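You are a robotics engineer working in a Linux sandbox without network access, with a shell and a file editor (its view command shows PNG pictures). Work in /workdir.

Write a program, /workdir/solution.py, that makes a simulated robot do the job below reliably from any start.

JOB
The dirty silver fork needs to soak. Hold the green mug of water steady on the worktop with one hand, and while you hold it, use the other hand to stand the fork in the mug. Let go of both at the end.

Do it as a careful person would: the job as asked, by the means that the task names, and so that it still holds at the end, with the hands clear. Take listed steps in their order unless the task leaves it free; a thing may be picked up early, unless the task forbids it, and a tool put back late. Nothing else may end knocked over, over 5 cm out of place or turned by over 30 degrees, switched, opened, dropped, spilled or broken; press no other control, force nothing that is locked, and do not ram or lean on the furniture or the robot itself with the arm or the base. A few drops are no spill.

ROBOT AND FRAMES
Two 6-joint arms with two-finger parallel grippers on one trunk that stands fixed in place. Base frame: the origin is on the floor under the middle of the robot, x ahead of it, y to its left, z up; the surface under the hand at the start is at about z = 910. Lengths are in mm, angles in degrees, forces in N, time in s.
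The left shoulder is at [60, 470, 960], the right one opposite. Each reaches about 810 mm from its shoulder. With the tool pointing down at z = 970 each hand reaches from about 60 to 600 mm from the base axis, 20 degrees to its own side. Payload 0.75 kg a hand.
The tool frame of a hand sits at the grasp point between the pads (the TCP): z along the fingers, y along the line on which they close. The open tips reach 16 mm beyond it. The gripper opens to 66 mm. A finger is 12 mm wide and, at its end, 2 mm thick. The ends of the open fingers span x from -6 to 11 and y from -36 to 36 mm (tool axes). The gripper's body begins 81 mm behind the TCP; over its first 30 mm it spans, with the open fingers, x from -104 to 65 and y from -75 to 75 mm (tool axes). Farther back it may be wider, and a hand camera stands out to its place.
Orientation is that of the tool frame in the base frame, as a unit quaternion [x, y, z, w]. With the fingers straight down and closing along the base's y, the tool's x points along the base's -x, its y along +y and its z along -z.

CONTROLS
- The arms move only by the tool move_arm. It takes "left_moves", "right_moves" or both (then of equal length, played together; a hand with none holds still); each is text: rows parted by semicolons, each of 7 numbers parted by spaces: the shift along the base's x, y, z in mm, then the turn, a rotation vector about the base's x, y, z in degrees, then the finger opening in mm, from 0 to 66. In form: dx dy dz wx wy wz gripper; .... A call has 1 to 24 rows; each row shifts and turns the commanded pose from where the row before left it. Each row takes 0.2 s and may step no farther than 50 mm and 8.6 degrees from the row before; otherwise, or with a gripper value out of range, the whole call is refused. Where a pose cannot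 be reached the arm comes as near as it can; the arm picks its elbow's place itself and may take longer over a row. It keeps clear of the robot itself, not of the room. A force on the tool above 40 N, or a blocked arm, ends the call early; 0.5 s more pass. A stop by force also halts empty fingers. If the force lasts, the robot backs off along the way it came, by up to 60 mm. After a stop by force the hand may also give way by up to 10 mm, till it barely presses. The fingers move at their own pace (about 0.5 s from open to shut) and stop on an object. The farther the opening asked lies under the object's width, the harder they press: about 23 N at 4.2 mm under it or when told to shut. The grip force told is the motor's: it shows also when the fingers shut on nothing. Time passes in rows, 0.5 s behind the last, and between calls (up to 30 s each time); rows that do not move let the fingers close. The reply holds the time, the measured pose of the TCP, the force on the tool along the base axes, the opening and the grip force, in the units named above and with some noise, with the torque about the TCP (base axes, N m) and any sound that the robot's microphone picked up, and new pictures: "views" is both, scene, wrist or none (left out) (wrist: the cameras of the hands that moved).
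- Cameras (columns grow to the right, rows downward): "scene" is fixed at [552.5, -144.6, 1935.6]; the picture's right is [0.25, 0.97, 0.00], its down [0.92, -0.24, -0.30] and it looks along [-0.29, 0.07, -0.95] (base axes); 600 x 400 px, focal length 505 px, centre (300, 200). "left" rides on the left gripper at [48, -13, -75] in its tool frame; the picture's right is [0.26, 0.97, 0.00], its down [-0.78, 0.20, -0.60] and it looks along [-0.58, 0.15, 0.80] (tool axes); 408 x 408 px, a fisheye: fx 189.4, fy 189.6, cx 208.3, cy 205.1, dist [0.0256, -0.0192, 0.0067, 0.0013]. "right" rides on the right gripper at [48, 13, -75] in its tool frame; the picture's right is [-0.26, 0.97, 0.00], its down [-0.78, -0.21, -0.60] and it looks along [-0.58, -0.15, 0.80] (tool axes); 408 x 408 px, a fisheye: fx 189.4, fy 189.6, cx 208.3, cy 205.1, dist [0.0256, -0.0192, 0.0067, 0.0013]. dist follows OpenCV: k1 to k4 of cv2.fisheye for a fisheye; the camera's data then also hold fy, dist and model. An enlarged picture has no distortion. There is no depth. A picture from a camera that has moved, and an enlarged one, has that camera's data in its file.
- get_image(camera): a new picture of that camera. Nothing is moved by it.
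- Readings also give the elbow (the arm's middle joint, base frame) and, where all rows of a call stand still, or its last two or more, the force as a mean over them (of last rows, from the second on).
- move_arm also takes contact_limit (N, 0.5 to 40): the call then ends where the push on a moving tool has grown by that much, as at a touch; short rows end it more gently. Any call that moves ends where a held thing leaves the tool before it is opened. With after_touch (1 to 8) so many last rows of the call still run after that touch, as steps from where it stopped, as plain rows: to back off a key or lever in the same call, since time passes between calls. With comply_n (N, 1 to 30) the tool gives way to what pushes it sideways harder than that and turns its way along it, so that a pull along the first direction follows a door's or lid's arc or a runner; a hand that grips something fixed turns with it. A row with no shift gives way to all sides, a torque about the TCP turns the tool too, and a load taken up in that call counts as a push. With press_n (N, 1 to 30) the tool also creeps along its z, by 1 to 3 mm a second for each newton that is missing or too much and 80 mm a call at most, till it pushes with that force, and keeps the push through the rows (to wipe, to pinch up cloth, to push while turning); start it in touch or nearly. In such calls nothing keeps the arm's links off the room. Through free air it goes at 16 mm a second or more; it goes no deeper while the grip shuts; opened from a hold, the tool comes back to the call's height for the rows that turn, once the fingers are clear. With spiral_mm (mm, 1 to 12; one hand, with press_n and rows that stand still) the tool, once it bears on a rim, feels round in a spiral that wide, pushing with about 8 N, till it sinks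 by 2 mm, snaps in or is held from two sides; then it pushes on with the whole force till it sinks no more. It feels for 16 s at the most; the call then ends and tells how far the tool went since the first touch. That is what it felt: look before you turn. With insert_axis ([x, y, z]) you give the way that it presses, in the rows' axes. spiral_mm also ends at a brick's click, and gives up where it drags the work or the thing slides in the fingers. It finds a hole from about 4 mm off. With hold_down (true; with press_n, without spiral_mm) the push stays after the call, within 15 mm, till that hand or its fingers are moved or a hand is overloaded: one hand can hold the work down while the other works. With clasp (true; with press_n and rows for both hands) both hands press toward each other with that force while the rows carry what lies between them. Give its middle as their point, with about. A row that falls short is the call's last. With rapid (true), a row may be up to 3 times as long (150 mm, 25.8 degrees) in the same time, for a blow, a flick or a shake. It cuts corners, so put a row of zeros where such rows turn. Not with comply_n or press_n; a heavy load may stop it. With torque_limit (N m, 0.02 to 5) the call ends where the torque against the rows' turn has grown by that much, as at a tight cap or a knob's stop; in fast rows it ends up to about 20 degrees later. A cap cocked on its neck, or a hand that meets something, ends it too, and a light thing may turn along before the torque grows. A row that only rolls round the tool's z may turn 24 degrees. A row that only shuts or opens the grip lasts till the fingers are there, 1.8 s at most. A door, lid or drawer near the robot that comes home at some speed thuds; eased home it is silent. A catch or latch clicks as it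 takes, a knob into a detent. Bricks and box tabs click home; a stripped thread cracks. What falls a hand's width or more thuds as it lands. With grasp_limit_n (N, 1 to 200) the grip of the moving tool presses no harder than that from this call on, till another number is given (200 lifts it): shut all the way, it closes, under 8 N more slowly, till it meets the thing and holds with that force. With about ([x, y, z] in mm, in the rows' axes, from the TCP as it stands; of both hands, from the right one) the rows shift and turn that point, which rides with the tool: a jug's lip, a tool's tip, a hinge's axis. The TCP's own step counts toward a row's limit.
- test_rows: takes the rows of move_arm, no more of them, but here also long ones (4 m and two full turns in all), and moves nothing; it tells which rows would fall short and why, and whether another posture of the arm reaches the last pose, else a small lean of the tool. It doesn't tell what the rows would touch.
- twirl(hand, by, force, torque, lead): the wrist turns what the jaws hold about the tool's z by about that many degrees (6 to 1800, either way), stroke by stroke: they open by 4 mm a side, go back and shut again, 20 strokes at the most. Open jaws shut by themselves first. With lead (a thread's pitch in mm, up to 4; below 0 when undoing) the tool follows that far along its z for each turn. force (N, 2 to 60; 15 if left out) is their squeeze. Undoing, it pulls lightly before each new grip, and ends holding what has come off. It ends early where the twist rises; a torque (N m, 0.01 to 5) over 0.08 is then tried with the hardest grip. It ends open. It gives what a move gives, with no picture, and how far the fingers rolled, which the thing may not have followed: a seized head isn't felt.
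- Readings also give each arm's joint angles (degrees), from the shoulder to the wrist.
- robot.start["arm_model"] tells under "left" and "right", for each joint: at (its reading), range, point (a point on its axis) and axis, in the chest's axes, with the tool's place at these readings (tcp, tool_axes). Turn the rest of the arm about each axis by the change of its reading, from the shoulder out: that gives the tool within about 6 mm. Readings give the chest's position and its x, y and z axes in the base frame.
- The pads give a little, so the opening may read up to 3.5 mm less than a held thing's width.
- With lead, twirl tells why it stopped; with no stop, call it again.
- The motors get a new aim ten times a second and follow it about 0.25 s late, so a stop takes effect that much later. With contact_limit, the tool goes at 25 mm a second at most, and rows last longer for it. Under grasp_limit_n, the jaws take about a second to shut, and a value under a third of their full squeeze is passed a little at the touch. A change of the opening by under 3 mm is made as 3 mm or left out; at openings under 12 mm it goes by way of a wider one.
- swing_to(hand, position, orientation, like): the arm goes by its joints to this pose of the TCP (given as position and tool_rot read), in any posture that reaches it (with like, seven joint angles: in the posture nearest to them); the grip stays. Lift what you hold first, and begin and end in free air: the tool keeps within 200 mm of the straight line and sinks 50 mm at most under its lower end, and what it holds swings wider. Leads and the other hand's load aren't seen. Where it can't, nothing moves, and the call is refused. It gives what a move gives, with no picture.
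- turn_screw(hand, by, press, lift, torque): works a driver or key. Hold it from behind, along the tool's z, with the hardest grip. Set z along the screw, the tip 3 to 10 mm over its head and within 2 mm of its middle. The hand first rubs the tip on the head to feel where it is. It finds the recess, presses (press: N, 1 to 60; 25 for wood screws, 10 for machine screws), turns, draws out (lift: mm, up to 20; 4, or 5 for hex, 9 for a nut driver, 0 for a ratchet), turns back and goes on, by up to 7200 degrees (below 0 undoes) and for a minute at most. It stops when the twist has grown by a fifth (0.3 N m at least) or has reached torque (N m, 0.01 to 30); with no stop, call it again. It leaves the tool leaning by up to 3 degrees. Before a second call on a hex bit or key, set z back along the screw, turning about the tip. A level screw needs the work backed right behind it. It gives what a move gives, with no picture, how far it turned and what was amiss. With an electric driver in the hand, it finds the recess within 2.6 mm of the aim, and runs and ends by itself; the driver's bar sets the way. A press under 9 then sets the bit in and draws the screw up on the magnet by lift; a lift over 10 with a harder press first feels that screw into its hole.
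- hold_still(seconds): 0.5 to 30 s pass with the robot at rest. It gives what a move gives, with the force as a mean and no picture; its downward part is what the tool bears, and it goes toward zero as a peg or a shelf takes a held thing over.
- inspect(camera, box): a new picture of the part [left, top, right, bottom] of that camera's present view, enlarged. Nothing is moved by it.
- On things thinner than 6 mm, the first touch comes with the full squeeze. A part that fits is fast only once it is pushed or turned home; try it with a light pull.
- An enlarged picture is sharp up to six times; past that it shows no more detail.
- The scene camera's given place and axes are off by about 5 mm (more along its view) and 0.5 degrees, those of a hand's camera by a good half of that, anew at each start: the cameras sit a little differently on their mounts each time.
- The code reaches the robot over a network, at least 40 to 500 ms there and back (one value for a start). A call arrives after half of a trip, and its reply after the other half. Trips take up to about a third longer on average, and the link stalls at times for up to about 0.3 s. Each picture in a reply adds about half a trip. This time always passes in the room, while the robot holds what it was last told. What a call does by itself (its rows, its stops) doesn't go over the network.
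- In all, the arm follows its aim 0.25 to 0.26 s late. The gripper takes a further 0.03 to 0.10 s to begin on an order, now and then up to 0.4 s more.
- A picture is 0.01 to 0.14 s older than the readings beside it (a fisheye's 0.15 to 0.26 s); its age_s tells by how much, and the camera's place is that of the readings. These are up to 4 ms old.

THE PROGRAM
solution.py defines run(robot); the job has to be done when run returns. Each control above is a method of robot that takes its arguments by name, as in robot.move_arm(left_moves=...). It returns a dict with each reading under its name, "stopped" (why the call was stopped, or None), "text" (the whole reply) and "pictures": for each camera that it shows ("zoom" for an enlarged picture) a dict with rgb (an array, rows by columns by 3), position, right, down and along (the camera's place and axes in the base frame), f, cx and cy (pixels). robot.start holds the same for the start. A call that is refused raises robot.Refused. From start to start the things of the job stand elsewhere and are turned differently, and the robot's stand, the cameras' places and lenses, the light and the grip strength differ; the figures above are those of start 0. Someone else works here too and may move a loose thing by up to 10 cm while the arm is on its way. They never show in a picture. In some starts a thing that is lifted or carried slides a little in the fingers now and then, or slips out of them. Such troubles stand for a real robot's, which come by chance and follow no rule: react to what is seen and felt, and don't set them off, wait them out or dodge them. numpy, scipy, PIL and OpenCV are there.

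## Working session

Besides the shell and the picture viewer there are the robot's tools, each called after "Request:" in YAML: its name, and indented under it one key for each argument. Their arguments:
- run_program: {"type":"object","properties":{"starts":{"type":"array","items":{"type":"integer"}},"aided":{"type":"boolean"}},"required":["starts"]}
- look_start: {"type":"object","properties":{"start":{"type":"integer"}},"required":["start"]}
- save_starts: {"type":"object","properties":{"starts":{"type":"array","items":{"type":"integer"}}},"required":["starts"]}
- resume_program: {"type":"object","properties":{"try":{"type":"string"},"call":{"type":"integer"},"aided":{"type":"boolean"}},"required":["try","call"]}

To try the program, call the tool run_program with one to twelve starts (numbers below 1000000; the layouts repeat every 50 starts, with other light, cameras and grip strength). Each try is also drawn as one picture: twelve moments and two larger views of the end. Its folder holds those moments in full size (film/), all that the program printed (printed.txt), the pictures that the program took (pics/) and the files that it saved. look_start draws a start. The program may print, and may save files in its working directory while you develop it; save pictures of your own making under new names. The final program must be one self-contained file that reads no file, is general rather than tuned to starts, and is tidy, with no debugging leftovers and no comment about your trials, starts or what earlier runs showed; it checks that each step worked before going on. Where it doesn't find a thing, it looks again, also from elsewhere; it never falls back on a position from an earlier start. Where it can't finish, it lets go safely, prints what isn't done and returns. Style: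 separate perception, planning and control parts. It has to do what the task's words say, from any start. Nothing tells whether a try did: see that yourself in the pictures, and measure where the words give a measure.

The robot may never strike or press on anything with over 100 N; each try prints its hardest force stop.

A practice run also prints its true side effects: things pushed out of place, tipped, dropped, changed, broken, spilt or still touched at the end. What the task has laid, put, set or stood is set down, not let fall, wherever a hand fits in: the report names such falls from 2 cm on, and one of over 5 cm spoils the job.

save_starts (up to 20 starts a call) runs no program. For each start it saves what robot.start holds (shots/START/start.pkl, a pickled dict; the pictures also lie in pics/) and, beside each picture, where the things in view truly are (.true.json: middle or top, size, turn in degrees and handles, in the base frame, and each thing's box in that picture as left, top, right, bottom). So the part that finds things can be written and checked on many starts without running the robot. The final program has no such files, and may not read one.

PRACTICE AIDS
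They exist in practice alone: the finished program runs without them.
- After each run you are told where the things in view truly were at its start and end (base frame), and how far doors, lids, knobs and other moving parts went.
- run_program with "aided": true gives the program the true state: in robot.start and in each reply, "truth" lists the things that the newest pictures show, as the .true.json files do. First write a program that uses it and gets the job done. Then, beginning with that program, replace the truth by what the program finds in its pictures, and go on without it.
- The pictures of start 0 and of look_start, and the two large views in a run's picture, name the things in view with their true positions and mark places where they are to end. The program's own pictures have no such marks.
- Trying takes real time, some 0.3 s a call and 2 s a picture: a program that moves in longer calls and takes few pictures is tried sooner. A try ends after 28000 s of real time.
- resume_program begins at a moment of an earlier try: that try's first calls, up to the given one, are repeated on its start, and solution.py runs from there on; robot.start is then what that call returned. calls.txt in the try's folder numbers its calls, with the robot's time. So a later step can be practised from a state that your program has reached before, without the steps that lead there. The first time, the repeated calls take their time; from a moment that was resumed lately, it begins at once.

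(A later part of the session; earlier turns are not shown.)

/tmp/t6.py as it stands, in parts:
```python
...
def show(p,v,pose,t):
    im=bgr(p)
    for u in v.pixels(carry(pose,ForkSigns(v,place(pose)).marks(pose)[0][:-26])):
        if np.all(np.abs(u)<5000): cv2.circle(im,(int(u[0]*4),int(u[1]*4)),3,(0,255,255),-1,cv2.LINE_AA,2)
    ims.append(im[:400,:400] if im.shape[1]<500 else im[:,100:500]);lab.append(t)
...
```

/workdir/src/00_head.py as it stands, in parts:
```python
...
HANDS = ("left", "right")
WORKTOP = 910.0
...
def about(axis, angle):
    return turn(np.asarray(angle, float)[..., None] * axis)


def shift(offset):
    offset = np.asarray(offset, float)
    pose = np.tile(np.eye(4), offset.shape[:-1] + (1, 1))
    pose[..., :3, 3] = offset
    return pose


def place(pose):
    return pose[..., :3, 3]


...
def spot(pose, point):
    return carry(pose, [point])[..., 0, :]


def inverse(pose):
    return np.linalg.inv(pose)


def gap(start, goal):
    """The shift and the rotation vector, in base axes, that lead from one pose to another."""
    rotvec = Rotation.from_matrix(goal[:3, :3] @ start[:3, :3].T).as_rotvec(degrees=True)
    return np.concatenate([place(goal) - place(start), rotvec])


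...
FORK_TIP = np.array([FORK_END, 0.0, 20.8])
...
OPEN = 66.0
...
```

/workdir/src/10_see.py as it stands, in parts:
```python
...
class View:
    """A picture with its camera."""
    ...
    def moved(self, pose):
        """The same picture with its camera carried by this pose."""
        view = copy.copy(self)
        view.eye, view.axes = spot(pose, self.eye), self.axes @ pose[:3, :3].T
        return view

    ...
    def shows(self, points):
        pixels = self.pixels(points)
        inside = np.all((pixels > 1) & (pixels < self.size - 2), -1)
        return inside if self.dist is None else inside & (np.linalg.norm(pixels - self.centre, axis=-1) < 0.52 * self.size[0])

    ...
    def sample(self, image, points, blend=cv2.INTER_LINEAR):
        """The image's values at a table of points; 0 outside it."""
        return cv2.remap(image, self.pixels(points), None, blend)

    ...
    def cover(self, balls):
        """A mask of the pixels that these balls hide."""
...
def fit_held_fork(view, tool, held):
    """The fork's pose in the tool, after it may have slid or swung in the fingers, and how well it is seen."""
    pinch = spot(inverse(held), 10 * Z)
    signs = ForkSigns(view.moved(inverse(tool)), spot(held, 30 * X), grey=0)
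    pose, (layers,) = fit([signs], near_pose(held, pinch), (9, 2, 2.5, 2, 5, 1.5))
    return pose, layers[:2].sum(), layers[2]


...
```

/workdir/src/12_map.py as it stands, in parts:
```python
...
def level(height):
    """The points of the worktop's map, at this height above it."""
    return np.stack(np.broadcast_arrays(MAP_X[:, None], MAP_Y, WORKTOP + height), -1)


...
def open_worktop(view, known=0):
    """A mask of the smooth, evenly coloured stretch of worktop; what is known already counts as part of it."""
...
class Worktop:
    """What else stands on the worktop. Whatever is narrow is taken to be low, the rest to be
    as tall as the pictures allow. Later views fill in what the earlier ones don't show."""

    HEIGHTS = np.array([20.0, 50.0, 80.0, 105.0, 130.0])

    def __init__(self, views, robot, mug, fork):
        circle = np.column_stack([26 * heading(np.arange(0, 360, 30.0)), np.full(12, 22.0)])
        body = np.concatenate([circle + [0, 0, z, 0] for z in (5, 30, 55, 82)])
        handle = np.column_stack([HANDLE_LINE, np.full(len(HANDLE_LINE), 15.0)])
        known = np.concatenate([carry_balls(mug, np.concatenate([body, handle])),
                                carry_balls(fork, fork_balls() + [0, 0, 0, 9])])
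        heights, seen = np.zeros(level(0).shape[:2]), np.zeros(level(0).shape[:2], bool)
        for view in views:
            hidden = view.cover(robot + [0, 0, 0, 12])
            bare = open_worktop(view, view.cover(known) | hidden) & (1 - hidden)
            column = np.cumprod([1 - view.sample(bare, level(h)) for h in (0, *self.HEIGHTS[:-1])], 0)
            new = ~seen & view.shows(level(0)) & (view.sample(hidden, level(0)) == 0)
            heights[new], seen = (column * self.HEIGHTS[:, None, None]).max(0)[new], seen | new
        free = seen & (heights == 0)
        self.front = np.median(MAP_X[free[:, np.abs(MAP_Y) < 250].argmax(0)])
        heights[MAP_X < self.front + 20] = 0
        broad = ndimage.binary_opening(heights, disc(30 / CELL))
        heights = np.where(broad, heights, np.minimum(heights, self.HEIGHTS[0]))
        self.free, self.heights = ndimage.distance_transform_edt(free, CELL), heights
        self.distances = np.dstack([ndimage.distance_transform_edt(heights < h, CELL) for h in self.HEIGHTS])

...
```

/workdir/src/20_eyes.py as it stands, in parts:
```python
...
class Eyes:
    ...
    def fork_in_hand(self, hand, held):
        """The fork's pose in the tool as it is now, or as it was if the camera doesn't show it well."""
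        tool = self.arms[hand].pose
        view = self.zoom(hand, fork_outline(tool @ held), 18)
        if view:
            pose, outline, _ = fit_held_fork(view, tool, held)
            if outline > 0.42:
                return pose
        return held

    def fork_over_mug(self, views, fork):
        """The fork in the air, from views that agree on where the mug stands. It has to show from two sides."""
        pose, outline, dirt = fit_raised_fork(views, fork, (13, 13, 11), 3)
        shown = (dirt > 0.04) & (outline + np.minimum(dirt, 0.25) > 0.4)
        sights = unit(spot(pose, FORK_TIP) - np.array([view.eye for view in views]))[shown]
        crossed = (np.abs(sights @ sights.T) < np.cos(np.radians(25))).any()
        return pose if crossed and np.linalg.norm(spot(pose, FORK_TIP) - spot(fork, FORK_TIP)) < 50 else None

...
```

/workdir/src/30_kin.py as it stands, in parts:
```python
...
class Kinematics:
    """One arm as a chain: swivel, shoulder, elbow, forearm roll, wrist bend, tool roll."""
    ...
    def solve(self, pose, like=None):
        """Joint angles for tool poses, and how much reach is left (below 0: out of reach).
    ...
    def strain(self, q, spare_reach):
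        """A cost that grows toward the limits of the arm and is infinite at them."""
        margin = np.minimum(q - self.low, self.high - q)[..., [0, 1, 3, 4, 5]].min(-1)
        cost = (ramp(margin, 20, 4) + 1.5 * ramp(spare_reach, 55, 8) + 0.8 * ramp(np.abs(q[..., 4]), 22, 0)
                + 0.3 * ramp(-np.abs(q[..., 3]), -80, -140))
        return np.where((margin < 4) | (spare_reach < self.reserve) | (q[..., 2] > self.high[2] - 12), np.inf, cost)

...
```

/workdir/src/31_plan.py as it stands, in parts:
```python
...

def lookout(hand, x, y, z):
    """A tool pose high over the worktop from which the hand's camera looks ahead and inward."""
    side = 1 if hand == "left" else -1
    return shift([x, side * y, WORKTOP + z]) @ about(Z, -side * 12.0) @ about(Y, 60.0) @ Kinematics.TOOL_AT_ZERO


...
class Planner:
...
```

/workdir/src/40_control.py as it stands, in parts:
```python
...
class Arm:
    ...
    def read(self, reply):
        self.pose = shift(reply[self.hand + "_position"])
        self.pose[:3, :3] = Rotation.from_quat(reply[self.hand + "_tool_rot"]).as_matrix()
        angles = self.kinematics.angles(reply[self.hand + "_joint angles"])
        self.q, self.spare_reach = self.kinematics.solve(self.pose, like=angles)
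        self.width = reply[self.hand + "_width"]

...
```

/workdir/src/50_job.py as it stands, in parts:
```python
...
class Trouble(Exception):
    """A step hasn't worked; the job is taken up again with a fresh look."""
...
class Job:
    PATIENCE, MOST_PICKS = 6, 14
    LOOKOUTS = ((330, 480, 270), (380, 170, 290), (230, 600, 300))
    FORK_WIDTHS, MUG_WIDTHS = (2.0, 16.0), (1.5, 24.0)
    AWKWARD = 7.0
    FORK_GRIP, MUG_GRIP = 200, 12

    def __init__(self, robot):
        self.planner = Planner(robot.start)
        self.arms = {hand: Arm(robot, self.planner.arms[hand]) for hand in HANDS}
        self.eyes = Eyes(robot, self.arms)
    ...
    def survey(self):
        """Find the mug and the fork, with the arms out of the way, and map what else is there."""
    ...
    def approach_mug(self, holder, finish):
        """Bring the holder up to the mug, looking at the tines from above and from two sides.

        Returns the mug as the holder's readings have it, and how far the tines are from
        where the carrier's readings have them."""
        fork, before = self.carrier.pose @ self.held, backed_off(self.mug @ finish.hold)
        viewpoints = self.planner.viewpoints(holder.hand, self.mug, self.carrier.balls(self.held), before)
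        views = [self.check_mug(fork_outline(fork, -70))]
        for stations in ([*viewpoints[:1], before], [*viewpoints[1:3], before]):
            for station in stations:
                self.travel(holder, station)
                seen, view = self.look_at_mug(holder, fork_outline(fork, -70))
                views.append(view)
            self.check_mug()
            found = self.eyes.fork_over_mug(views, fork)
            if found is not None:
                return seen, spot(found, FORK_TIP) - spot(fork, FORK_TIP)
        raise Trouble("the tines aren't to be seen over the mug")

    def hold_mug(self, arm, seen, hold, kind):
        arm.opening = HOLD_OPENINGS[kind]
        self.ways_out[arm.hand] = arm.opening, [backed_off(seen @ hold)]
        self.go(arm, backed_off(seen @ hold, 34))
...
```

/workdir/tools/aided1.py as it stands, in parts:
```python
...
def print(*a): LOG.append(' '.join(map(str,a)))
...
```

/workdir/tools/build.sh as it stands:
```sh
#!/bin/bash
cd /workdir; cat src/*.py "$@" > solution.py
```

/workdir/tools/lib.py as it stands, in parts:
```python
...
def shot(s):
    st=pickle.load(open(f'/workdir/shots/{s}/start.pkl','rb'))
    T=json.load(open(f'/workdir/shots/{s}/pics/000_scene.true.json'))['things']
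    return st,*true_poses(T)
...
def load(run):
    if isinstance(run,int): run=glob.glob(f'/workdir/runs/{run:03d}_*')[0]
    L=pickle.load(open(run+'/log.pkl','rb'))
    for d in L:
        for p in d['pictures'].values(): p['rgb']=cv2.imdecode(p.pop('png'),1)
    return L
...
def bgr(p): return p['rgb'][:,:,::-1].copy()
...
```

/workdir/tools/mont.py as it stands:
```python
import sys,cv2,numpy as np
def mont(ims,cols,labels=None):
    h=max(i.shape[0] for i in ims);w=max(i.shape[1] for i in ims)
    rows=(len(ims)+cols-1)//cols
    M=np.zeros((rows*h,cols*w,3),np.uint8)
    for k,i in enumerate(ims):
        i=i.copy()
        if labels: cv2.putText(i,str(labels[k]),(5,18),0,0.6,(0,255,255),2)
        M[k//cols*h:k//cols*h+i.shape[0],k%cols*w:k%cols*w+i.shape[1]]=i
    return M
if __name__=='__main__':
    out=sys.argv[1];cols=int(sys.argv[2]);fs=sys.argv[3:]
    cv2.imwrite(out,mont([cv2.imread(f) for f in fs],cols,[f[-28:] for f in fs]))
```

View /workdir/view/v.png

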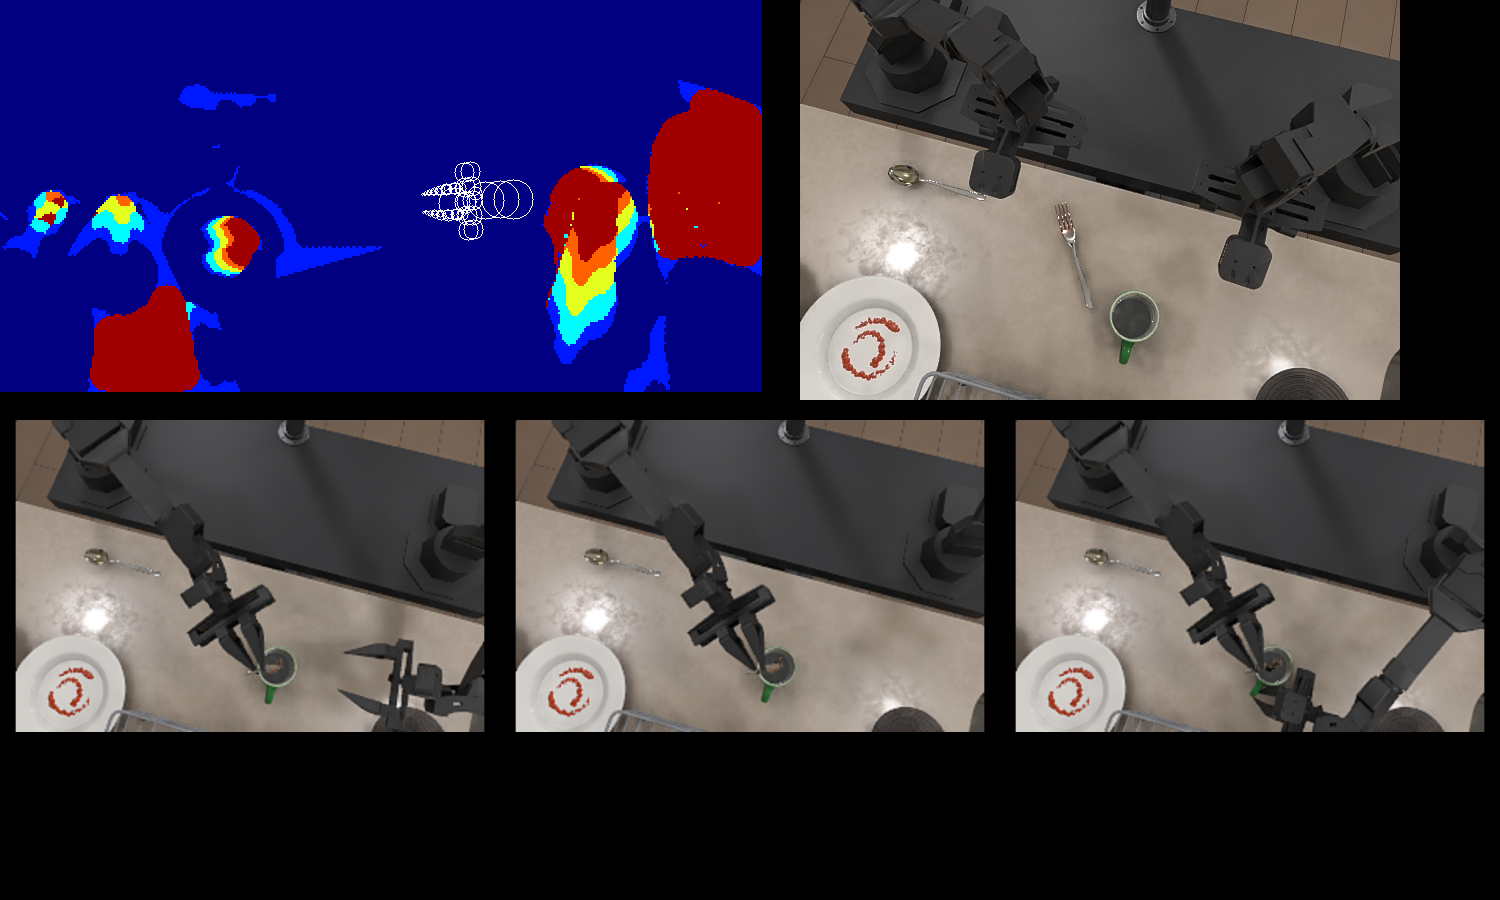

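```bash
cd /workdir && python3 - <<'E'
exec(open('/workdir/tools/lib.py').read())
names={}
for s in range(40):
    for c in ('scene','left','right'):
        T=json.load(open(f'/workdir/shots/{s}/pics/000_{c}.true.json'))['things']
        for t in T: names.setdefault(t['name'],{})[s]=t
for n,v in names.items():
    print(n,len(v))
    if 'rack' in n or 'drain' in n:
        for s,t in v.items(): print('  ',s,t)
st,_,_=shot(25)
v=View(st['pictures']['scene'])
for px in ((135,373),(245,398)):
    d=v.axes.T@np.r_[(np.array(px)-v.centre)/v.focal,1]
    print([ (v.eye+d*(z-v.eye[2])/d[2]).round(0) for z in (910,970,1030)])
L=load('/workdir/runs/020_start25')
ims=[bgr(L[i]['pictures'][c]) for i,c in ((19,'left'),) if c in L[i]['pictures']]
for i,d in enumerate(L[:24]): print(i,d['call'],list(d['pictures']))
E
```

```text
dirty mug 40
dirty fork 40
dirty spoon 38
round trivet 22
dishwasher program dial 34
cereal bowl 9
sink stopper 10
top drawer 9
cucumber end 9
dirty tumbler 8
mug coffee 36
carrot end 6
measuring jug 1
mug 1
dirty dinner plate 3
dishwasher power button 1
[array([ 627., -188.,  910.]), array([ 619., -171.,  970.]), array([ 610., -153., 1030.])]
[array([615.,   3., 910.]), array([607.,   7., 970.]), array([ 600.,   11., 1030.])]
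0 start ['scene', 'right', 'left']
1 move_arm []
2 move_arm []
3 get_image ['scene']
4 get_image ['left']
5 get_image ['right']
6 inspect ['zoom']
7 note []
8 inspect ['zoom']
9 note []
10 note []
11 move_arm []
12 move_arm []
13 inspect ['zoom']
14 note []
15 move_arm []
16 move_arm []
17 get_image ['scene']
18 get_image ['left']
19 get_image ['right']
20 inspect ['zoom']
21 note []
22 inspect ['zoom']
23 note []
```

```bash
cd /workdir && cat > /tmp/f.py <<'E'
exec(open('/workdir/tools/lib.py').read())
ims=[];lab=[]
for run in sys.argv[1:]:
    L=load('/workdir/runs/'+run)
    for i,c in ((3,'scene'),(4,'left'),(5,'right')):
        while L[i]['call']!='get_image' or c not in L[i]['pictures']: i+=1
        p=L[i]['pictures'][c];im=bgr(p);v=View(p)
        b=open_worktop(v)
        cs,_=cv2.findContours(b,cv2.RETR_LIST,cv2.CHAIN_APPROX_NONE);cv2.drawContours(im,cs,-1,(0,0,255),1)
        ims.append(cv2.resize(im,(520,520)) if c!='scene' else cv2.resize(im,(520,347)));lab.append(run[9:]+c)
cv2.imwrite('/workdir/view/v.png',mont(ims,3,lab))
E
python3 /tmp/f.py 020_start25 020_start20
```

```text
(no output)
```

View /workdir/view/v.png

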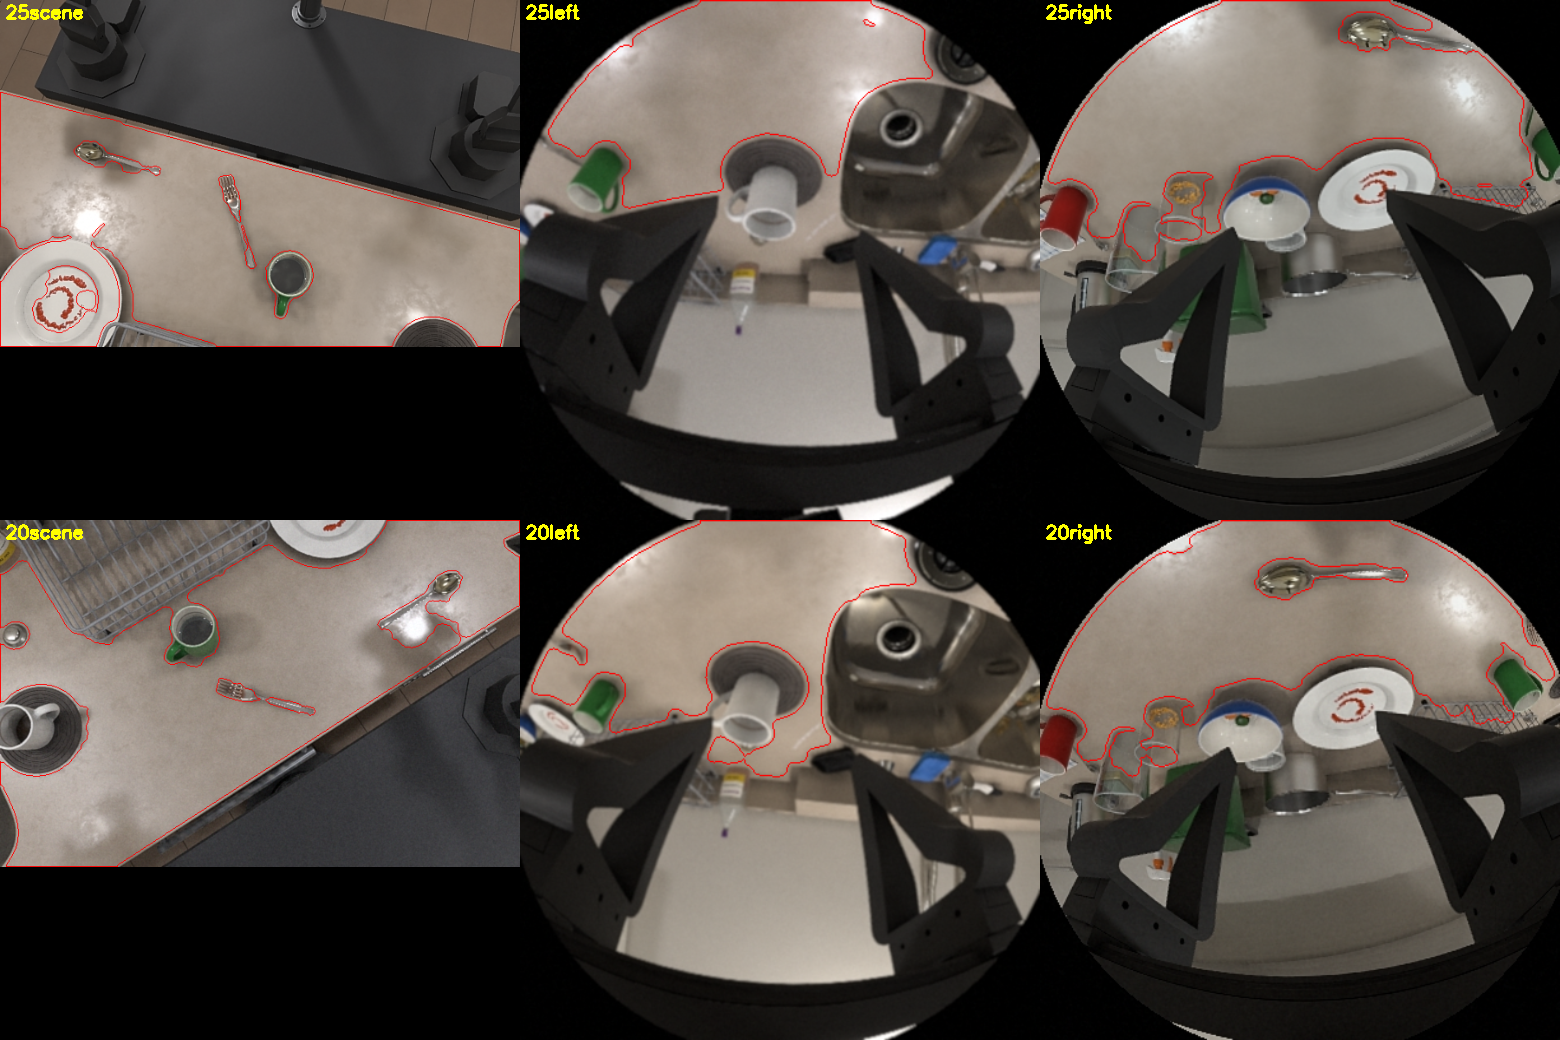

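```bash
cd /workdir && cat > /tmp/g.py <<'E'
exec(open('/workdir/tools/lib.py').read())
def lookout2(hand,x,y,z,inward,pitch):
    side=1 if hand=='left' else -1
    return shift([x,side*y,WORKTOP+z])@about(Z,-side*inward)@about(Y,pitch)@Kinematics.TOOL_AT_ZERO
st,_,_=shot(25)
P=Planner(st)
def pose_of(st,h):
    p=shift(st[h+'_position']);p[:3,:3]=Rotation.from_quat(st[h+'_tool_rot']).as_matrix();return p
cam={h:View(st['pictures'][h]).moved(inverse(pose_of(st,h))) for h in HANDS}
ims=[];lab=[]
for c in [(330,480,270,12,60),(330,450,300,20,45),(330,430,320,25,40),(300,430,340,25,42),(360,400,330,22,45),(360,380,350,15,45),(380,420,330,35,45),(330,400,380,15,45)]:
    tools={h:lookout2(h,*c) for h in HANDS}
    qs={h:P.arms[h].solve(tools[h]) for h in HANDS}
    balls=np.concatenate([P.arms[h].balls(qs[h][0],OPEN) for h in HANDS])
    im=np.zeros(level(0).shape[:2]+(3,),np.uint8)
    for k,h in enumerate(HANDS):
        v=cam[h].moved(tools[h]);hid=v.cover(balls+[0,0,0,12])
        im[...,k]=200*(v.shows(level(0))&(v.sample(hid,level(0))==0))
    v=View(st['pictures']['scene']);hid=v.cover(balls+[0,0,0,12])
    im[...,2]=200*(v.shows(level(0))&(v.sample(hid,level(0))==0))
    for x in (300,600,700): im[int((x-120)/4)]//=2
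    for y in (-400,0,400): im[:,int((y+760)/4)]//=2
    print(c,qs['left'][0].round(0),qs['left'][1].round(0),P.arms['left'].strain(*qs['left']))
    ims.append(im);lab.append(str(c))
cv2.imwrite('/workdir/view/v.png',mont(ims,4,lab))
E
python3 /tmp/g.py
```

```text
(330, 480, 270, 12, 60) [ 10. -31. 101. -11.  83.  21.] 176.0 0.0
(330, 450, 300, 20, 45) [ 12. -38. 105. -23.  74.  30.] 190.0 0.0
(330, 430, 320, 25, 40) [ 11. -38. 103. -28.  73.  34.] 186.0 0.0
(300, 430, 340, 25, 42) [ 12. -40.  99. -27.  81.  31.] 169.0 0.0
(360, 400, 330, 22, 45) [ -6. -30.  94. -12.  73.  15.] 152.0 0.0
(360, 380, 350, 15, 45) [-18. -28.  88.   2.  75.  -3.] 132.0 0.0
(380, 420, 330, 35, 45) [  9. -24.  90. -30.  80.  40.] 137.0 0.0
(330, 400, 380, 15, 45) [-14. -30.  83.  -1.  82.   1.] 115.0 0.0
```

View /workdir/view/v.png

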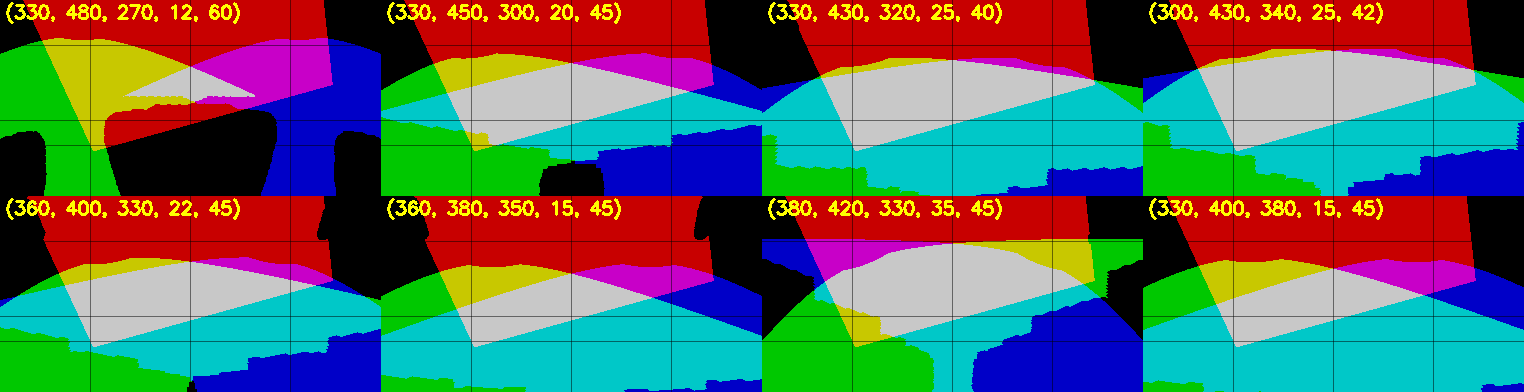

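```bash
cd /workdir && python3 - <<'E'
import re
def sub(f,a,b):
    s=open(f).read();assert s.count(a)==1,(f,a,s.count(a));open(f,'w').write(s.replace(a,b))
sub('src/31_plan.py','''def lookout(hand, x, y, z):
    """A tool pose high over the worktop from which the hand's camera looks ahead and inward."""
    side = 1 if hand == "left" else -1
    return shift([x, side * y, WORKTOP + z]) @ about(Z, -side * 12.0) @ about(Y, 60.0) @ Kinematics.TOOL_AT_ZERO''',
'''def lookout(hand, x, y, z, inward, pitch):
    """A tool pose high over the worktop from which the hand's camera looks ahead and inward."""
    side = 1 if hand == "left" else -1
    return shift([x, side * y, WORKTOP + z]) @ about(Z, -side * inward) @ about(Y, pitch) @ Kinematics.TOOL_AT_ZERO''')
sub('src/50_job.py','LOOKOUTS = ((330, 480, 270), (380, 170, 290), (230, 600, 300))','LOOKOUTS = ((320, 440, 330, 27, 45), (380, 170, 290, 12, 60), (230, 600, 300, 12, 60))')
sub('src/20_eyes.py','''            pose, outline, _ = fit_held_fork(view, tool, held)
            if outline > 0.42:''','''            pose, outline, dirt = fit_held_fork(view, tool, held)
            if outline > 0.42 and dirt > 0.25:''')
sub('src/20_eyes.py',"or as it was if the camera doesn't show it well.","or as it was if the camera doesn't show it with its tines.")
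sub('src/20_eyes.py','''        crossed = (np.abs(sights @ sights.T) < np.cos(np.radians(25))).any()
        return pose if crossed and np.linalg.norm(spot(pose, FORK_TIP) - spot(fork, FORK_TIP)) < 50 else None''',
'''        return pose if (np.abs(sights @ sights.T) < np.cos(np.radians(25))).any() else None''')
sub('src/50_job.py','''            if found is not None:
                return seen, spot(found, FORK_TIP) - spot(fork, FORK_TIP)
''','''            if found is not None:
                error = spot(found, FORK_TIP) - spot(fork, FORK_TIP)
                if np.linalg.norm(error) < 48:
                    return seen, error
                self.held = inverse(self.carrier.pose) @ found
                raise Trouble("the fork has shifted in the fingers")
''')
E
cat > tools/surveyonly.py <<'E'
def _only(s):
    s.survey();return None
Job.run=_only
E
tools/build.sh tools/dev.py tools/devrun.py tools/surveyonly.py
```

```text
(no output)
```

Request:
run_program:
  starts: [25,20,0,2,7,15,32,10]
  aided: true

```text
start 25: the program ran to its end; ended at 10 s after 7 calls; force stops 0; side effects: none; picture: runs/021_start25/film.png
truly, at the start (base frame, mm): dirty mug middle [472.0, 110.0, 957.0], turned 2.0 degrees; dirty fork middle [375.0, -15.0, 921.0], turned -147.0 degrees; mug coffee top [454.0, 109.0, 917.0], turned 2.0 degrees; dirty spoon middle [317.0, -300.0, 919.0], turned -90.0 degrees; dirty mug middle [540.0, 412.0, 963.0], turned -90.0 degrees; round trivet middle [538.0, 426.0, 913.0], turned -90.0 degrees
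truly, at the end (base frame, mm): dirty mug middle [472.0, 110.0, 957.0], turned 2.0 degrees; dirty fork middle [375.0, -15.0, 921.0], turned -147.0 degrees; mug coffee top [454.0, 109.0, 917.0], turned 2.0 degrees; dirty spoon middle [317.0, -300.0, 919.0], turned -90.0 degrees; dirty mug middle [540.0, 412.0, 963.0], turned -90.0 degrees; round trivet middle [538.0, 426.0, 913.0], turned -90.0 degrees; sink stopper middle [285.0, 671.0, 918.0], turned -105.0 degrees; cereal bowl middle [585.0, -525.0, 944.0], turned -90.0 degrees; carrot end middle [573.0, -509.0, 924.0], turned -90.0 degrees; carrot end middle [571.0, -540.0, 924.0], turned -90.0 degrees; cucumber end middle [601.0, -525.0, 924.0], turned -90.0 degrees; dirty tumbler middle [540.0, -665.0, 956.0], turned -90.0 degrees
Done: the fork stands in the mug, and both hands are clear.

start 20: the program ran to its end; ended at 11 s after 8 calls; force stops 0; side effects: none; picture: runs/021_start20/film.png
truly, at the start (base frame, mm): dirty mug middle [519.0, 32.0, 957.0], turned 105.0 degrees; dirty fork middle [348.0, -32.0, 921.0], turned 42.0 degrees; mug coffee top [524.0, 15.0, 917.0], turned 105.0 degrees; dishwasher program dial middle [240.0, 179.0, 777.0], turned to 0.0 degrees (shut 0.0, open 240.0); dirty mug middle [540.0, 362.0, 963.0], turned -90.0 degrees; dirty spoon middle [350.0, -399.0, 919.0], turned -90.0 degrees; round trivet middle [538.0, 376.0, 913.0], turned -90.0 degrees
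truly, at the end (base frame, mm): dirty mug middle [519.0, 32.0, 957.0], turned 105.0 degrees; dirty fork middle [348.0, -32.0, 921.0], turned 42.0 degrees; mug coffee top [524.0, 15.0, 917.0], turned 105.0 degrees; dirty spoon middle [350.0, -399.0, 919.0], turned -90.0 degrees; dirty mug middle [540.0, 362.0, 963.0], turned -90.0 degrees; sink stopper middle [285.0, 621.0, 918.0], turned -105.0 degrees; round trivet middle [538.0, 376.0, 913.0], turned -90.0 degrees; carrot end middle [573.0, -559.0, 924.0], turned -90.0 degrees; cereal bowl middle [585.0, -575.0, 944.0], turned -90.0 degrees; carrot end middle [571.0, -590.0, 924.0], turned -90.0 degrees; cucumber end middle [601.0, -575.0, 924.0], turned -90.0 degrees
truly, parts that move: dishwasher program dial turns from 0 (shut) to 240 (open) degrees: 0 at the start, 0 to 0 on the way, 0 at the end
Done: the fork stands in the mug, and both hands are clear.

start 0: the program ran to its end; ended at 11 s after 7 calls; force stops 0; side effects: none; picture: runs/021_start0/film.png
truly, at the start (base frame, mm): dirty mug middle [410.0, 220.0, 957.0], turned -43.0 degrees; dirty fork middle [447.0, -51.0, 921.0], turned -40.0 degrees; dirty spoon middle [400.0, -283.0, 919.0], turned -90.0 degrees; dirty mug middle [590.0, 362.0, 963.0], turned -90.0 degrees; round trivet middle [588.0, 376.0, 913.0], turned -90.0 degrees; dishwasher program dial middle [290.0, 179.0, 777.0], turned to 0.0 degrees (shut 0.0, open 240.0); cereal bowl middle [635.0, -575.0, 944.0], turned -90.0 degrees; sink stopper middle [335.0, 621.0, 918.0], turned -105.0 degrees; top drawer middle [512.0, -462.0, 779.0], slid to 0.0 (shut 0.0, open 475.0); cucumber end middle [651.0, -575.0, 924.0], turned -90.0 degrees; dirty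 tumbler middle [590.0, -715.0, 956.0], turned -90.0 degrees
truly, at the end (base frame, mm): dirty mug middle [410.0, 220.0, 957.0], turned -43.0 degrees; dirty fork middle [447.0, -51.0, 921.0], turned -40.0 degrees; mug coffee top [397.0, 232.0, 917.0], turned -43.0 degrees; dirty spoon middle [400.0, -283.0, 919.0], turned -90.0 degrees; sink stopper middle [335.0, 621.0, 918.0], turned -105.0 degrees; dirty mug middle [590.0, 362.0, 963.0], turned -90.0 degrees; round trivet middle [588.0, 376.0, 913.0], turned -90.0 degrees
truly, parts that move: dishwasher program dial turns from 0 (shut) to 240 (open) degrees: 0 at the start, 0 to 0 on the way, 0 at the end; top drawer slides from 0 (shut) to 475 (open) mm: 0 at the start, 0 to 0 on the way, 0 at the end
Done: the fork stands in the mug, and both hands are clear.

start 2: the program ran to its end; ended at 10 s after 7 calls; force stops 0; side effects: none; picture: runs/021_start2/film.png
truly, at the start (base frame, mm): dirty mug middle [582.0, 194.0, 957.0], turned -90.0 degrees; dirty fork middle [455.0, 37.0, 921.0], turned 173.0 degrees; mug coffee top [582.0, 212.0, 917.0], turned -90.0 degrees; dirty spoon middle [400.0, -243.0, 919.0], turned -90.0 degrees; dirty mug middle [590.0, 362.0, 963.0], turned -90.0 degrees; round trivet middle [588.0, 376.0, 913.0], turned -90.0 degrees; dishwasher program dial middle [290.0, 179.0, 777.0], turned to 0.0 degrees (shut 0.0, open 240.0); carrot end middle [623.0, -559.0, 924.0], turned -90.0 degrees; sink stopper middle [335.0, 621.0, 918.0], turned -105.0 degrees; cereal bowl middle [635.0, -575.0, 944.0], turned -90.0 degrees; carrot end middle [621.0, -590.0, 924.0], turned -90.0 degrees; top drawer middle [512.0, -462.0, 779.0], slid to 0.0 (shut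 0.0, open 475.0); cucumber end middle [651.0, -575.0, 924.0], turned -90.0 degrees; dirty tumbler middle [590.0, -715.0, 956.0], turned -90.0 degrees
truly, at the end (base frame, mm): dirty mug middle [582.0, 194.0, 957.0], turned -90.0 degrees; dirty fork middle [455.0, 37.0, 921.0], turned 173.0 degrees; mug coffee top [582.0, 212.0, 917.0], turned -90.0 degrees; sink stopper middle [335.0, 621.0, 918.0], turned -105.0 degrees; dirty spoon middle [400.0, -243.0, 919.0], turned -90.0 degrees; dirty mug middle [590.0, 362.0, 963.0], turned -90.0 degrees; round trivet middle [588.0, 376.0, 913.0], turned -90.0 degrees
truly, parts that move: dishwasher program dial turns from 0 (shut) to 240 (open) degrees: 0 at the start, 0 to 0 on the way, 0 at the end; top drawer slides from 0 (shut) to 475 (open) mm: 0 at the start, 0 to 0 on the way, 0 at the end
Done: the fork stands in the mug, and both hands are clear.

start 7: the program ran to its end; ended at 11 s after 7 calls; force stops 0; side effects: none; picture: runs/021_start7/film.png
truly, at the start (base frame, mm): dirty mug middle [462.0, 145.0, 957.0], turned 42.0 degrees; dirty fork middle [460.0, -114.0, 921.0], turned -132.0 degrees; mug coffee top [449.0, 133.0, 917.0], turned 42.0 degrees; dirty mug middle [540.0, 312.0, 963.0], turned -90.0 degrees; round trivet middle [538.0, 326.0, 913.0], turned -90.0 degrees; dishwasher program dial middle [240.0, 129.0, 777.0], turned to 0.0 degrees (shut 0.0, open 240.0); dirty spoon middle [265.0, -400.0, 919.0], turned -90.0 degrees
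truly, at the end (base frame, mm): dirty mug middle [462.0, 145.0, 957.0], turned 42.0 degrees; dirty fork middle [460.0, -114.0, 921.0], turned -132.0 degrees; mug coffee top [449.0, 133.0, 917.0], turned 42.0 degrees; dirty spoon middle [265.0, -400.0, 919.0], turned -90.0 degrees; sink stopper middle [285.0, 571.0, 918.0], turned -105.0 degrees; dirty mug middle [540.0, 312.0, 963.0], turned -90.0 degrees; round trivet middle [538.0, 326.0, 913.0], turned -90.0 degrees; cereal bowl middle [585.0, -625.0, 944.0], turned -90.0 degrees; dirty dinner plate middle [625.0, -405.0, 922.0], turned -90.0 degrees; carrot end middle [571.0, -640.0, 924.0], turned -90.0 degrees
truly, parts that move: dishwasher program dial turns from 0 (shut) to 240 (open) degrees: 0 at the start, 0 to 0 on the way, 0 at the end
Done: the fork stands in the mug, and both hands are clear.

start 15: the program ran to its end; ended at 11 s after 7 calls; force stops 0; side effects: none; picture: runs/021_start15/film.png
truly, at the start (base frame, mm): dirty mug middle [580.0, 186.0, 957.0], turned 173.0 degrees; dirty fork middle [505.0, -110.0, 921.0], turned -132.0 degrees; mug coffee top [598.0, 184.0, 917.0], turned 173.0 degrees; dirty spoon middle [400.0, -310.0, 919.0], turned -90.0 degrees; dirty mug middle [590.0, 312.0, 963.0], turned -90.0 degrees; dishwasher program dial middle [290.0, 129.0, 777.0], turned to 0.0 degrees (shut 0.0, open 240.0); round trivet middle [588.0, 326.0, 913.0], turned -90.0 degrees; sink stopper middle [335.0, 571.0, 918.0], turned -105.0 degrees
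truly, at the end (base frame, mm): dirty mug middle [580.0, 186.0, 957.0], turned 173.0 degrees; dirty fork middle [505.0, -110.0, 921.0], turned -132.0 degrees; mug coffee top [598.0, 184.0, 917.0], turned 173.0 degrees; dirty spoon middle [400.0, -310.0, 919.0], turned -90.0 degrees; sink stopper middle [335.0, 571.0, 918.0], turned -105.0 degrees; dirty mug middle [590.0, 312.0, 963.0], turned -90.0 degrees; round trivet middle [588.0, 326.0, 913.0], turned -90.0 degrees
truly, parts that move: dishwasher program dial turns from 0 (shut) to 240 (open) degrees: 0 at the start, 0 to 0 on the way, 0 at the end
Done: the fork stands in the mug, and both hands are clear.

start 32: the program ran to its end; ended at 9 s after 7 calls; force stops 0; side effects: none; picture: runs/021_start32/film.png
truly, at the start (base frame, mm): dirty mug middle [443.0, 138.0, 957.0], turned -10.0 degrees; dirty fork middle [367.0, 25.0, 921.0], turned -15.0 degrees; dirty spoon middle [400.0, -282.0, 919.0], turned -90.0 degrees; dirty mug middle [590.0, 312.0, 963.0], turned -90.0 degrees; dishwasher program dial middle [290.0, 129.0, 777.0], turned to 0.0 degrees (shut 0.0, open 240.0); round trivet middle [588.0, 326.0, 913.0], turned -90.0 degrees; carrot end middle [623.0, -609.0, 924.0], turned -90.0 degrees; cereal bowl middle [635.0, -625.0, 944.0], turned -90.0 degrees; carrot end middle [621.0, -640.0, 924.0], turned -90.0 degrees; top drawer middle [512.0, -512.0, 779.0], slid to 0.0 (shut 0.0, open 475.0); cucumber end middle [651.0, -625.0, 924.0], turned -90.0 degrees; dirty dinner plate middle [675.0, -405.0, 922.0], turned -90.0 degrees
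truly, at the end (base frame, mm): dirty mug middle [443.0, 138.0, 957.0], turned -10.0 degrees; dirty fork middle [367.0, 25.0, 921.0], turned -15.0 degrees; mug coffee top [425.0, 141.0, 917.0], turned -10.0 degrees; sink stopper middle [335.0, 571.0, 918.0], turned -105.0 degrees; dirty spoon middle [400.0, -282.0, 919.0], turned -90.0 degrees; dirty mug middle [590.0, 312.0, 963.0], turned -90.0 degrees; round trivet middle [588.0, 326.0, 913.0], turned -90.0 degrees
truly, parts that move: dishwasher program dial turns from 0 (shut) to 240 (open) degrees: 0 at the start, 0 to 0 on the way, 0 at the end; top drawer slides from 0 (shut) to 475 (open) mm: 0 at the start, 0 to 0 on the way, 0 at the end
Done: the fork stands in the mug, and both hands are clear.

start 10: the program ran to its end; ended at 10 s after 7 calls; force stops 0; side effects: none; picture: runs/021_start10/film.png
truly, at the start (base frame, mm): dirty mug middle [509.0, 131.0, 957.0], turned -111.0 degrees; dirty fork middle [489.0, -225.0, 921.0], turned 165.0 degrees; mug coffee top [515.0, 148.0, 917.0], turned -111.0 degrees; sink stopper middle [285.0, 571.0, 918.0], turned -105.0 degrees; dishwasher program dial middle [240.0, 129.0, 777.0], turned to 0.0 degrees (shut 0.0, open 240.0); dirty spoon middle [405.0, -400.0, 919.0], turned -90.0 degrees
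truly, at the end (base frame, mm): dirty mug middle [509.0, 131.0, 957.0], turned -111.0 degrees; dirty fork middle [489.0, -225.0, 921.0], turned 165.0 degrees; mug coffee top [515.0, 148.0, 917.0], turned -111.0 degrees; dirty spoon middle [405.0, -400.0, 919.0], turned -90.0 degrees; sink stopper middle [285.0, 571.0, 918.0], turned -105.0 degrees; dirty mug middle [540.0, 312.0, 963.0], turned -90.0 degrees; round trivet middle [538.0, 326.0, 913.0], turned -90.0 degrees; carrot end middle [573.0, -609.0, 924.0], turned -90.0 degrees; cereal bowl middle [585.0, -625.0, 944.0], turned -90.0 degrees; dirty dinner plate middle [625.0, -405.0, 922.0], turned -90.0 degrees; carrot end middle [571.0, -640.0, 924.0], turned -90.0 degrees
truly, parts that move: dishwasher program dial turns from 0 (shut) to 240 (open) degrees: 0 at the start, 0 to 0 on the way, 0 at the end
Done: the fork stands in the mug, and both hands are clear.
```

```bash
cd /workdir && python3 - <<'E'
def sub(f,a,b):
    s=open(f).read();assert s.count(a)==1,(f,a,s.count(a));open(f,'w').write(s.replace(a,b))
sub('src/12_map.py','''    """What else stands on the worktop. Whatever is narrow is taken to be low, the rest to be
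    as tall as the pictures allow. Later views fill in what the earlier ones don't show."""''',
'''    """What else stands on the worktop. Whatever is narrow is taken to be low, the rest to be as tall
    as the pictures allow. Later views, lined up by the mug, fill in what the earlier ones don't show."""''')
sub('src/12_map.py','''        heights, seen = np.zeros(level(0).shape[:2]), np.zeros(level(0).shape[:2], bool)
        for view in views:
            hidden = view.cover(robot + [0, 0, 0, 12])
''','''        heights, seen = np.full(level(0).shape[:2], self.HEIGHTS[-1]), np.zeros(level(0).shape[:2], bool)
        for view in views:
            hidden = view.cover(robot + [0, 0, 0, 12])
            there, body, _ = fit_mug(view, mug, 22)
            view = view.moved(shift(place(mug) - place(there))) if body > 0.24 else view
''')
E
cat > /tmp/h.py <<'E'
exec(open('/workdir/tools/lib.py').read())
ims=[];lab=[]
_fm=fit_mug
def fit_mug(*a,**k):
    r=_fm(*a,**k);print('   ',gap(a[1],r[0])[:2].round(0),round(r[1],2),end='');return r
for run in sorted(glob.glob('/workdir/runs/'+sys.argv[1]+'*')):
    L=load(run);P=Planner(L[0])
    k=[i for i,d in enumerate(L) if 'survey' in d][0];mug,fork=L[k]['survey']
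    ds=[d for d in L[:k] if d['call']=='get_image'][-3:]
    views=[View(list(d['pictures'].values())[0]) for d in ds]
    robot=np.concatenate([P.arms[h].balls(P.arms[h].solve(ds[-1]['poses'][h])[0],OPEN) for h in HANDS])
    t=time.time();W=Worktop(views,robot,mug,fork);print(run[-8:],W.front,round(time.time()-t,1))
    h=cv2.applyColorMap((W.heights*1.9).astype(np.uint8),cv2.COLORMAP_JET)
    triv=[t for d in L if d.get('truth') for t in d['truth'] if t['name']=='round trivet'][0]['centre']
    dx,dy=triv[0]-538,triv[1]-426
    uv=lambda x,y:(int((y+760)/4),int((x-120)/4))
    cv2.rectangle(h,uv(605+dx,-160+dy),uv(900,280+dy),(255,255,255),1)
    cv2.circle(h,uv(542+dx,431+dy),10,(255,255,255),1);cv2.circle(h,uv(*place(mug)[:2]),10,(0,255,0),1)
    ims.append(cv2.resize(h,None,fx=1.4,fy=1.4,interpolation=cv2.INTER_NEAREST));lab.append(run[-8:])
cv2.imwrite('/workdir/view/v.png',mont(ims,3,lab))
E
python3 /tmp/h.py 021
```

```text
    [-1. -1.] 0.32    [ 5. -5.] 0.36    [-45. -40.] 0.381_start0 288.0 0.8
    [-0. -1.] 0.33    [ 30. -30.] 0.3    [68. 52.] 0.37_start10 236.0 0.6
    [1. 0.] 0.37    [27.  9.] 0.31    [22. 40.] 0.31_start15 296.0 0.7
    [-1. -1.] 0.31    [-19. -24.] 0.38    [  0. -17.] 0.451_start2 300.0 0.7
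    [1. 0.] 0.34    [13. 13.] 0.43    [-38. -40.] 0.38_start20 240.0 0.7
    [ 0. -1.] 0.29    [ 57. -49.] 0.26    [-18. -26.] 0.43_start25 232.0 0.8
    [ 1. -0.] 0.36    [  8. -29.] 0.34    [-14.  51.] 0.19_start32 284.0 0.7
    [ 0. -1.] 0.33    [-15. -10.] 0.37    [-7. 33.] 0.41_start7 240.0 0.7
```

View /workdir/view/v.png

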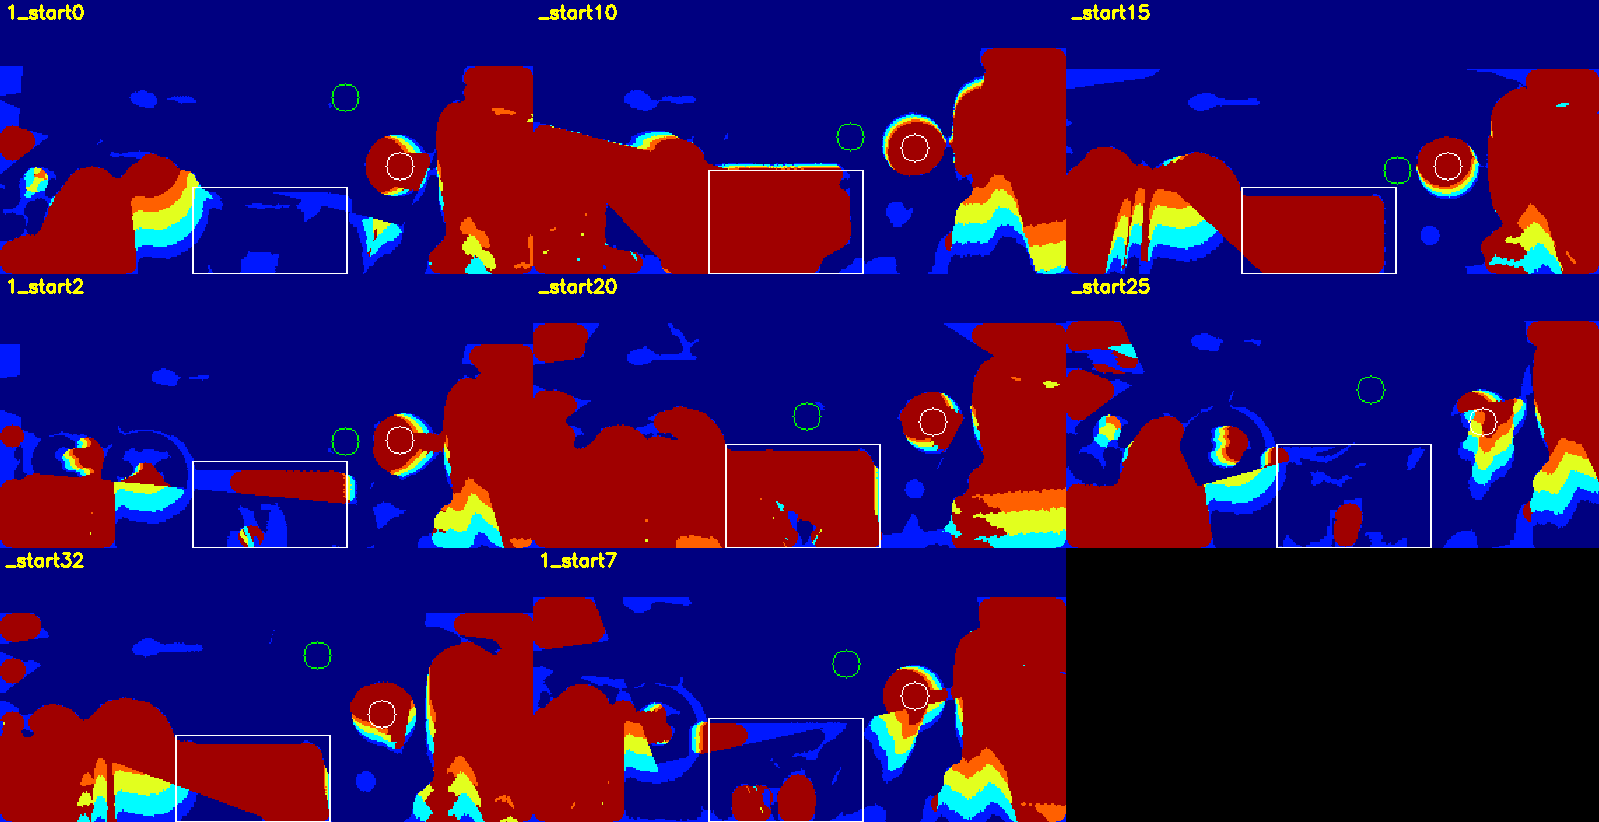

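```bash
cd /workdir && python3 /tmp/f.py 021_start25 021_start0 021_start7
```

```text
(no output)
```

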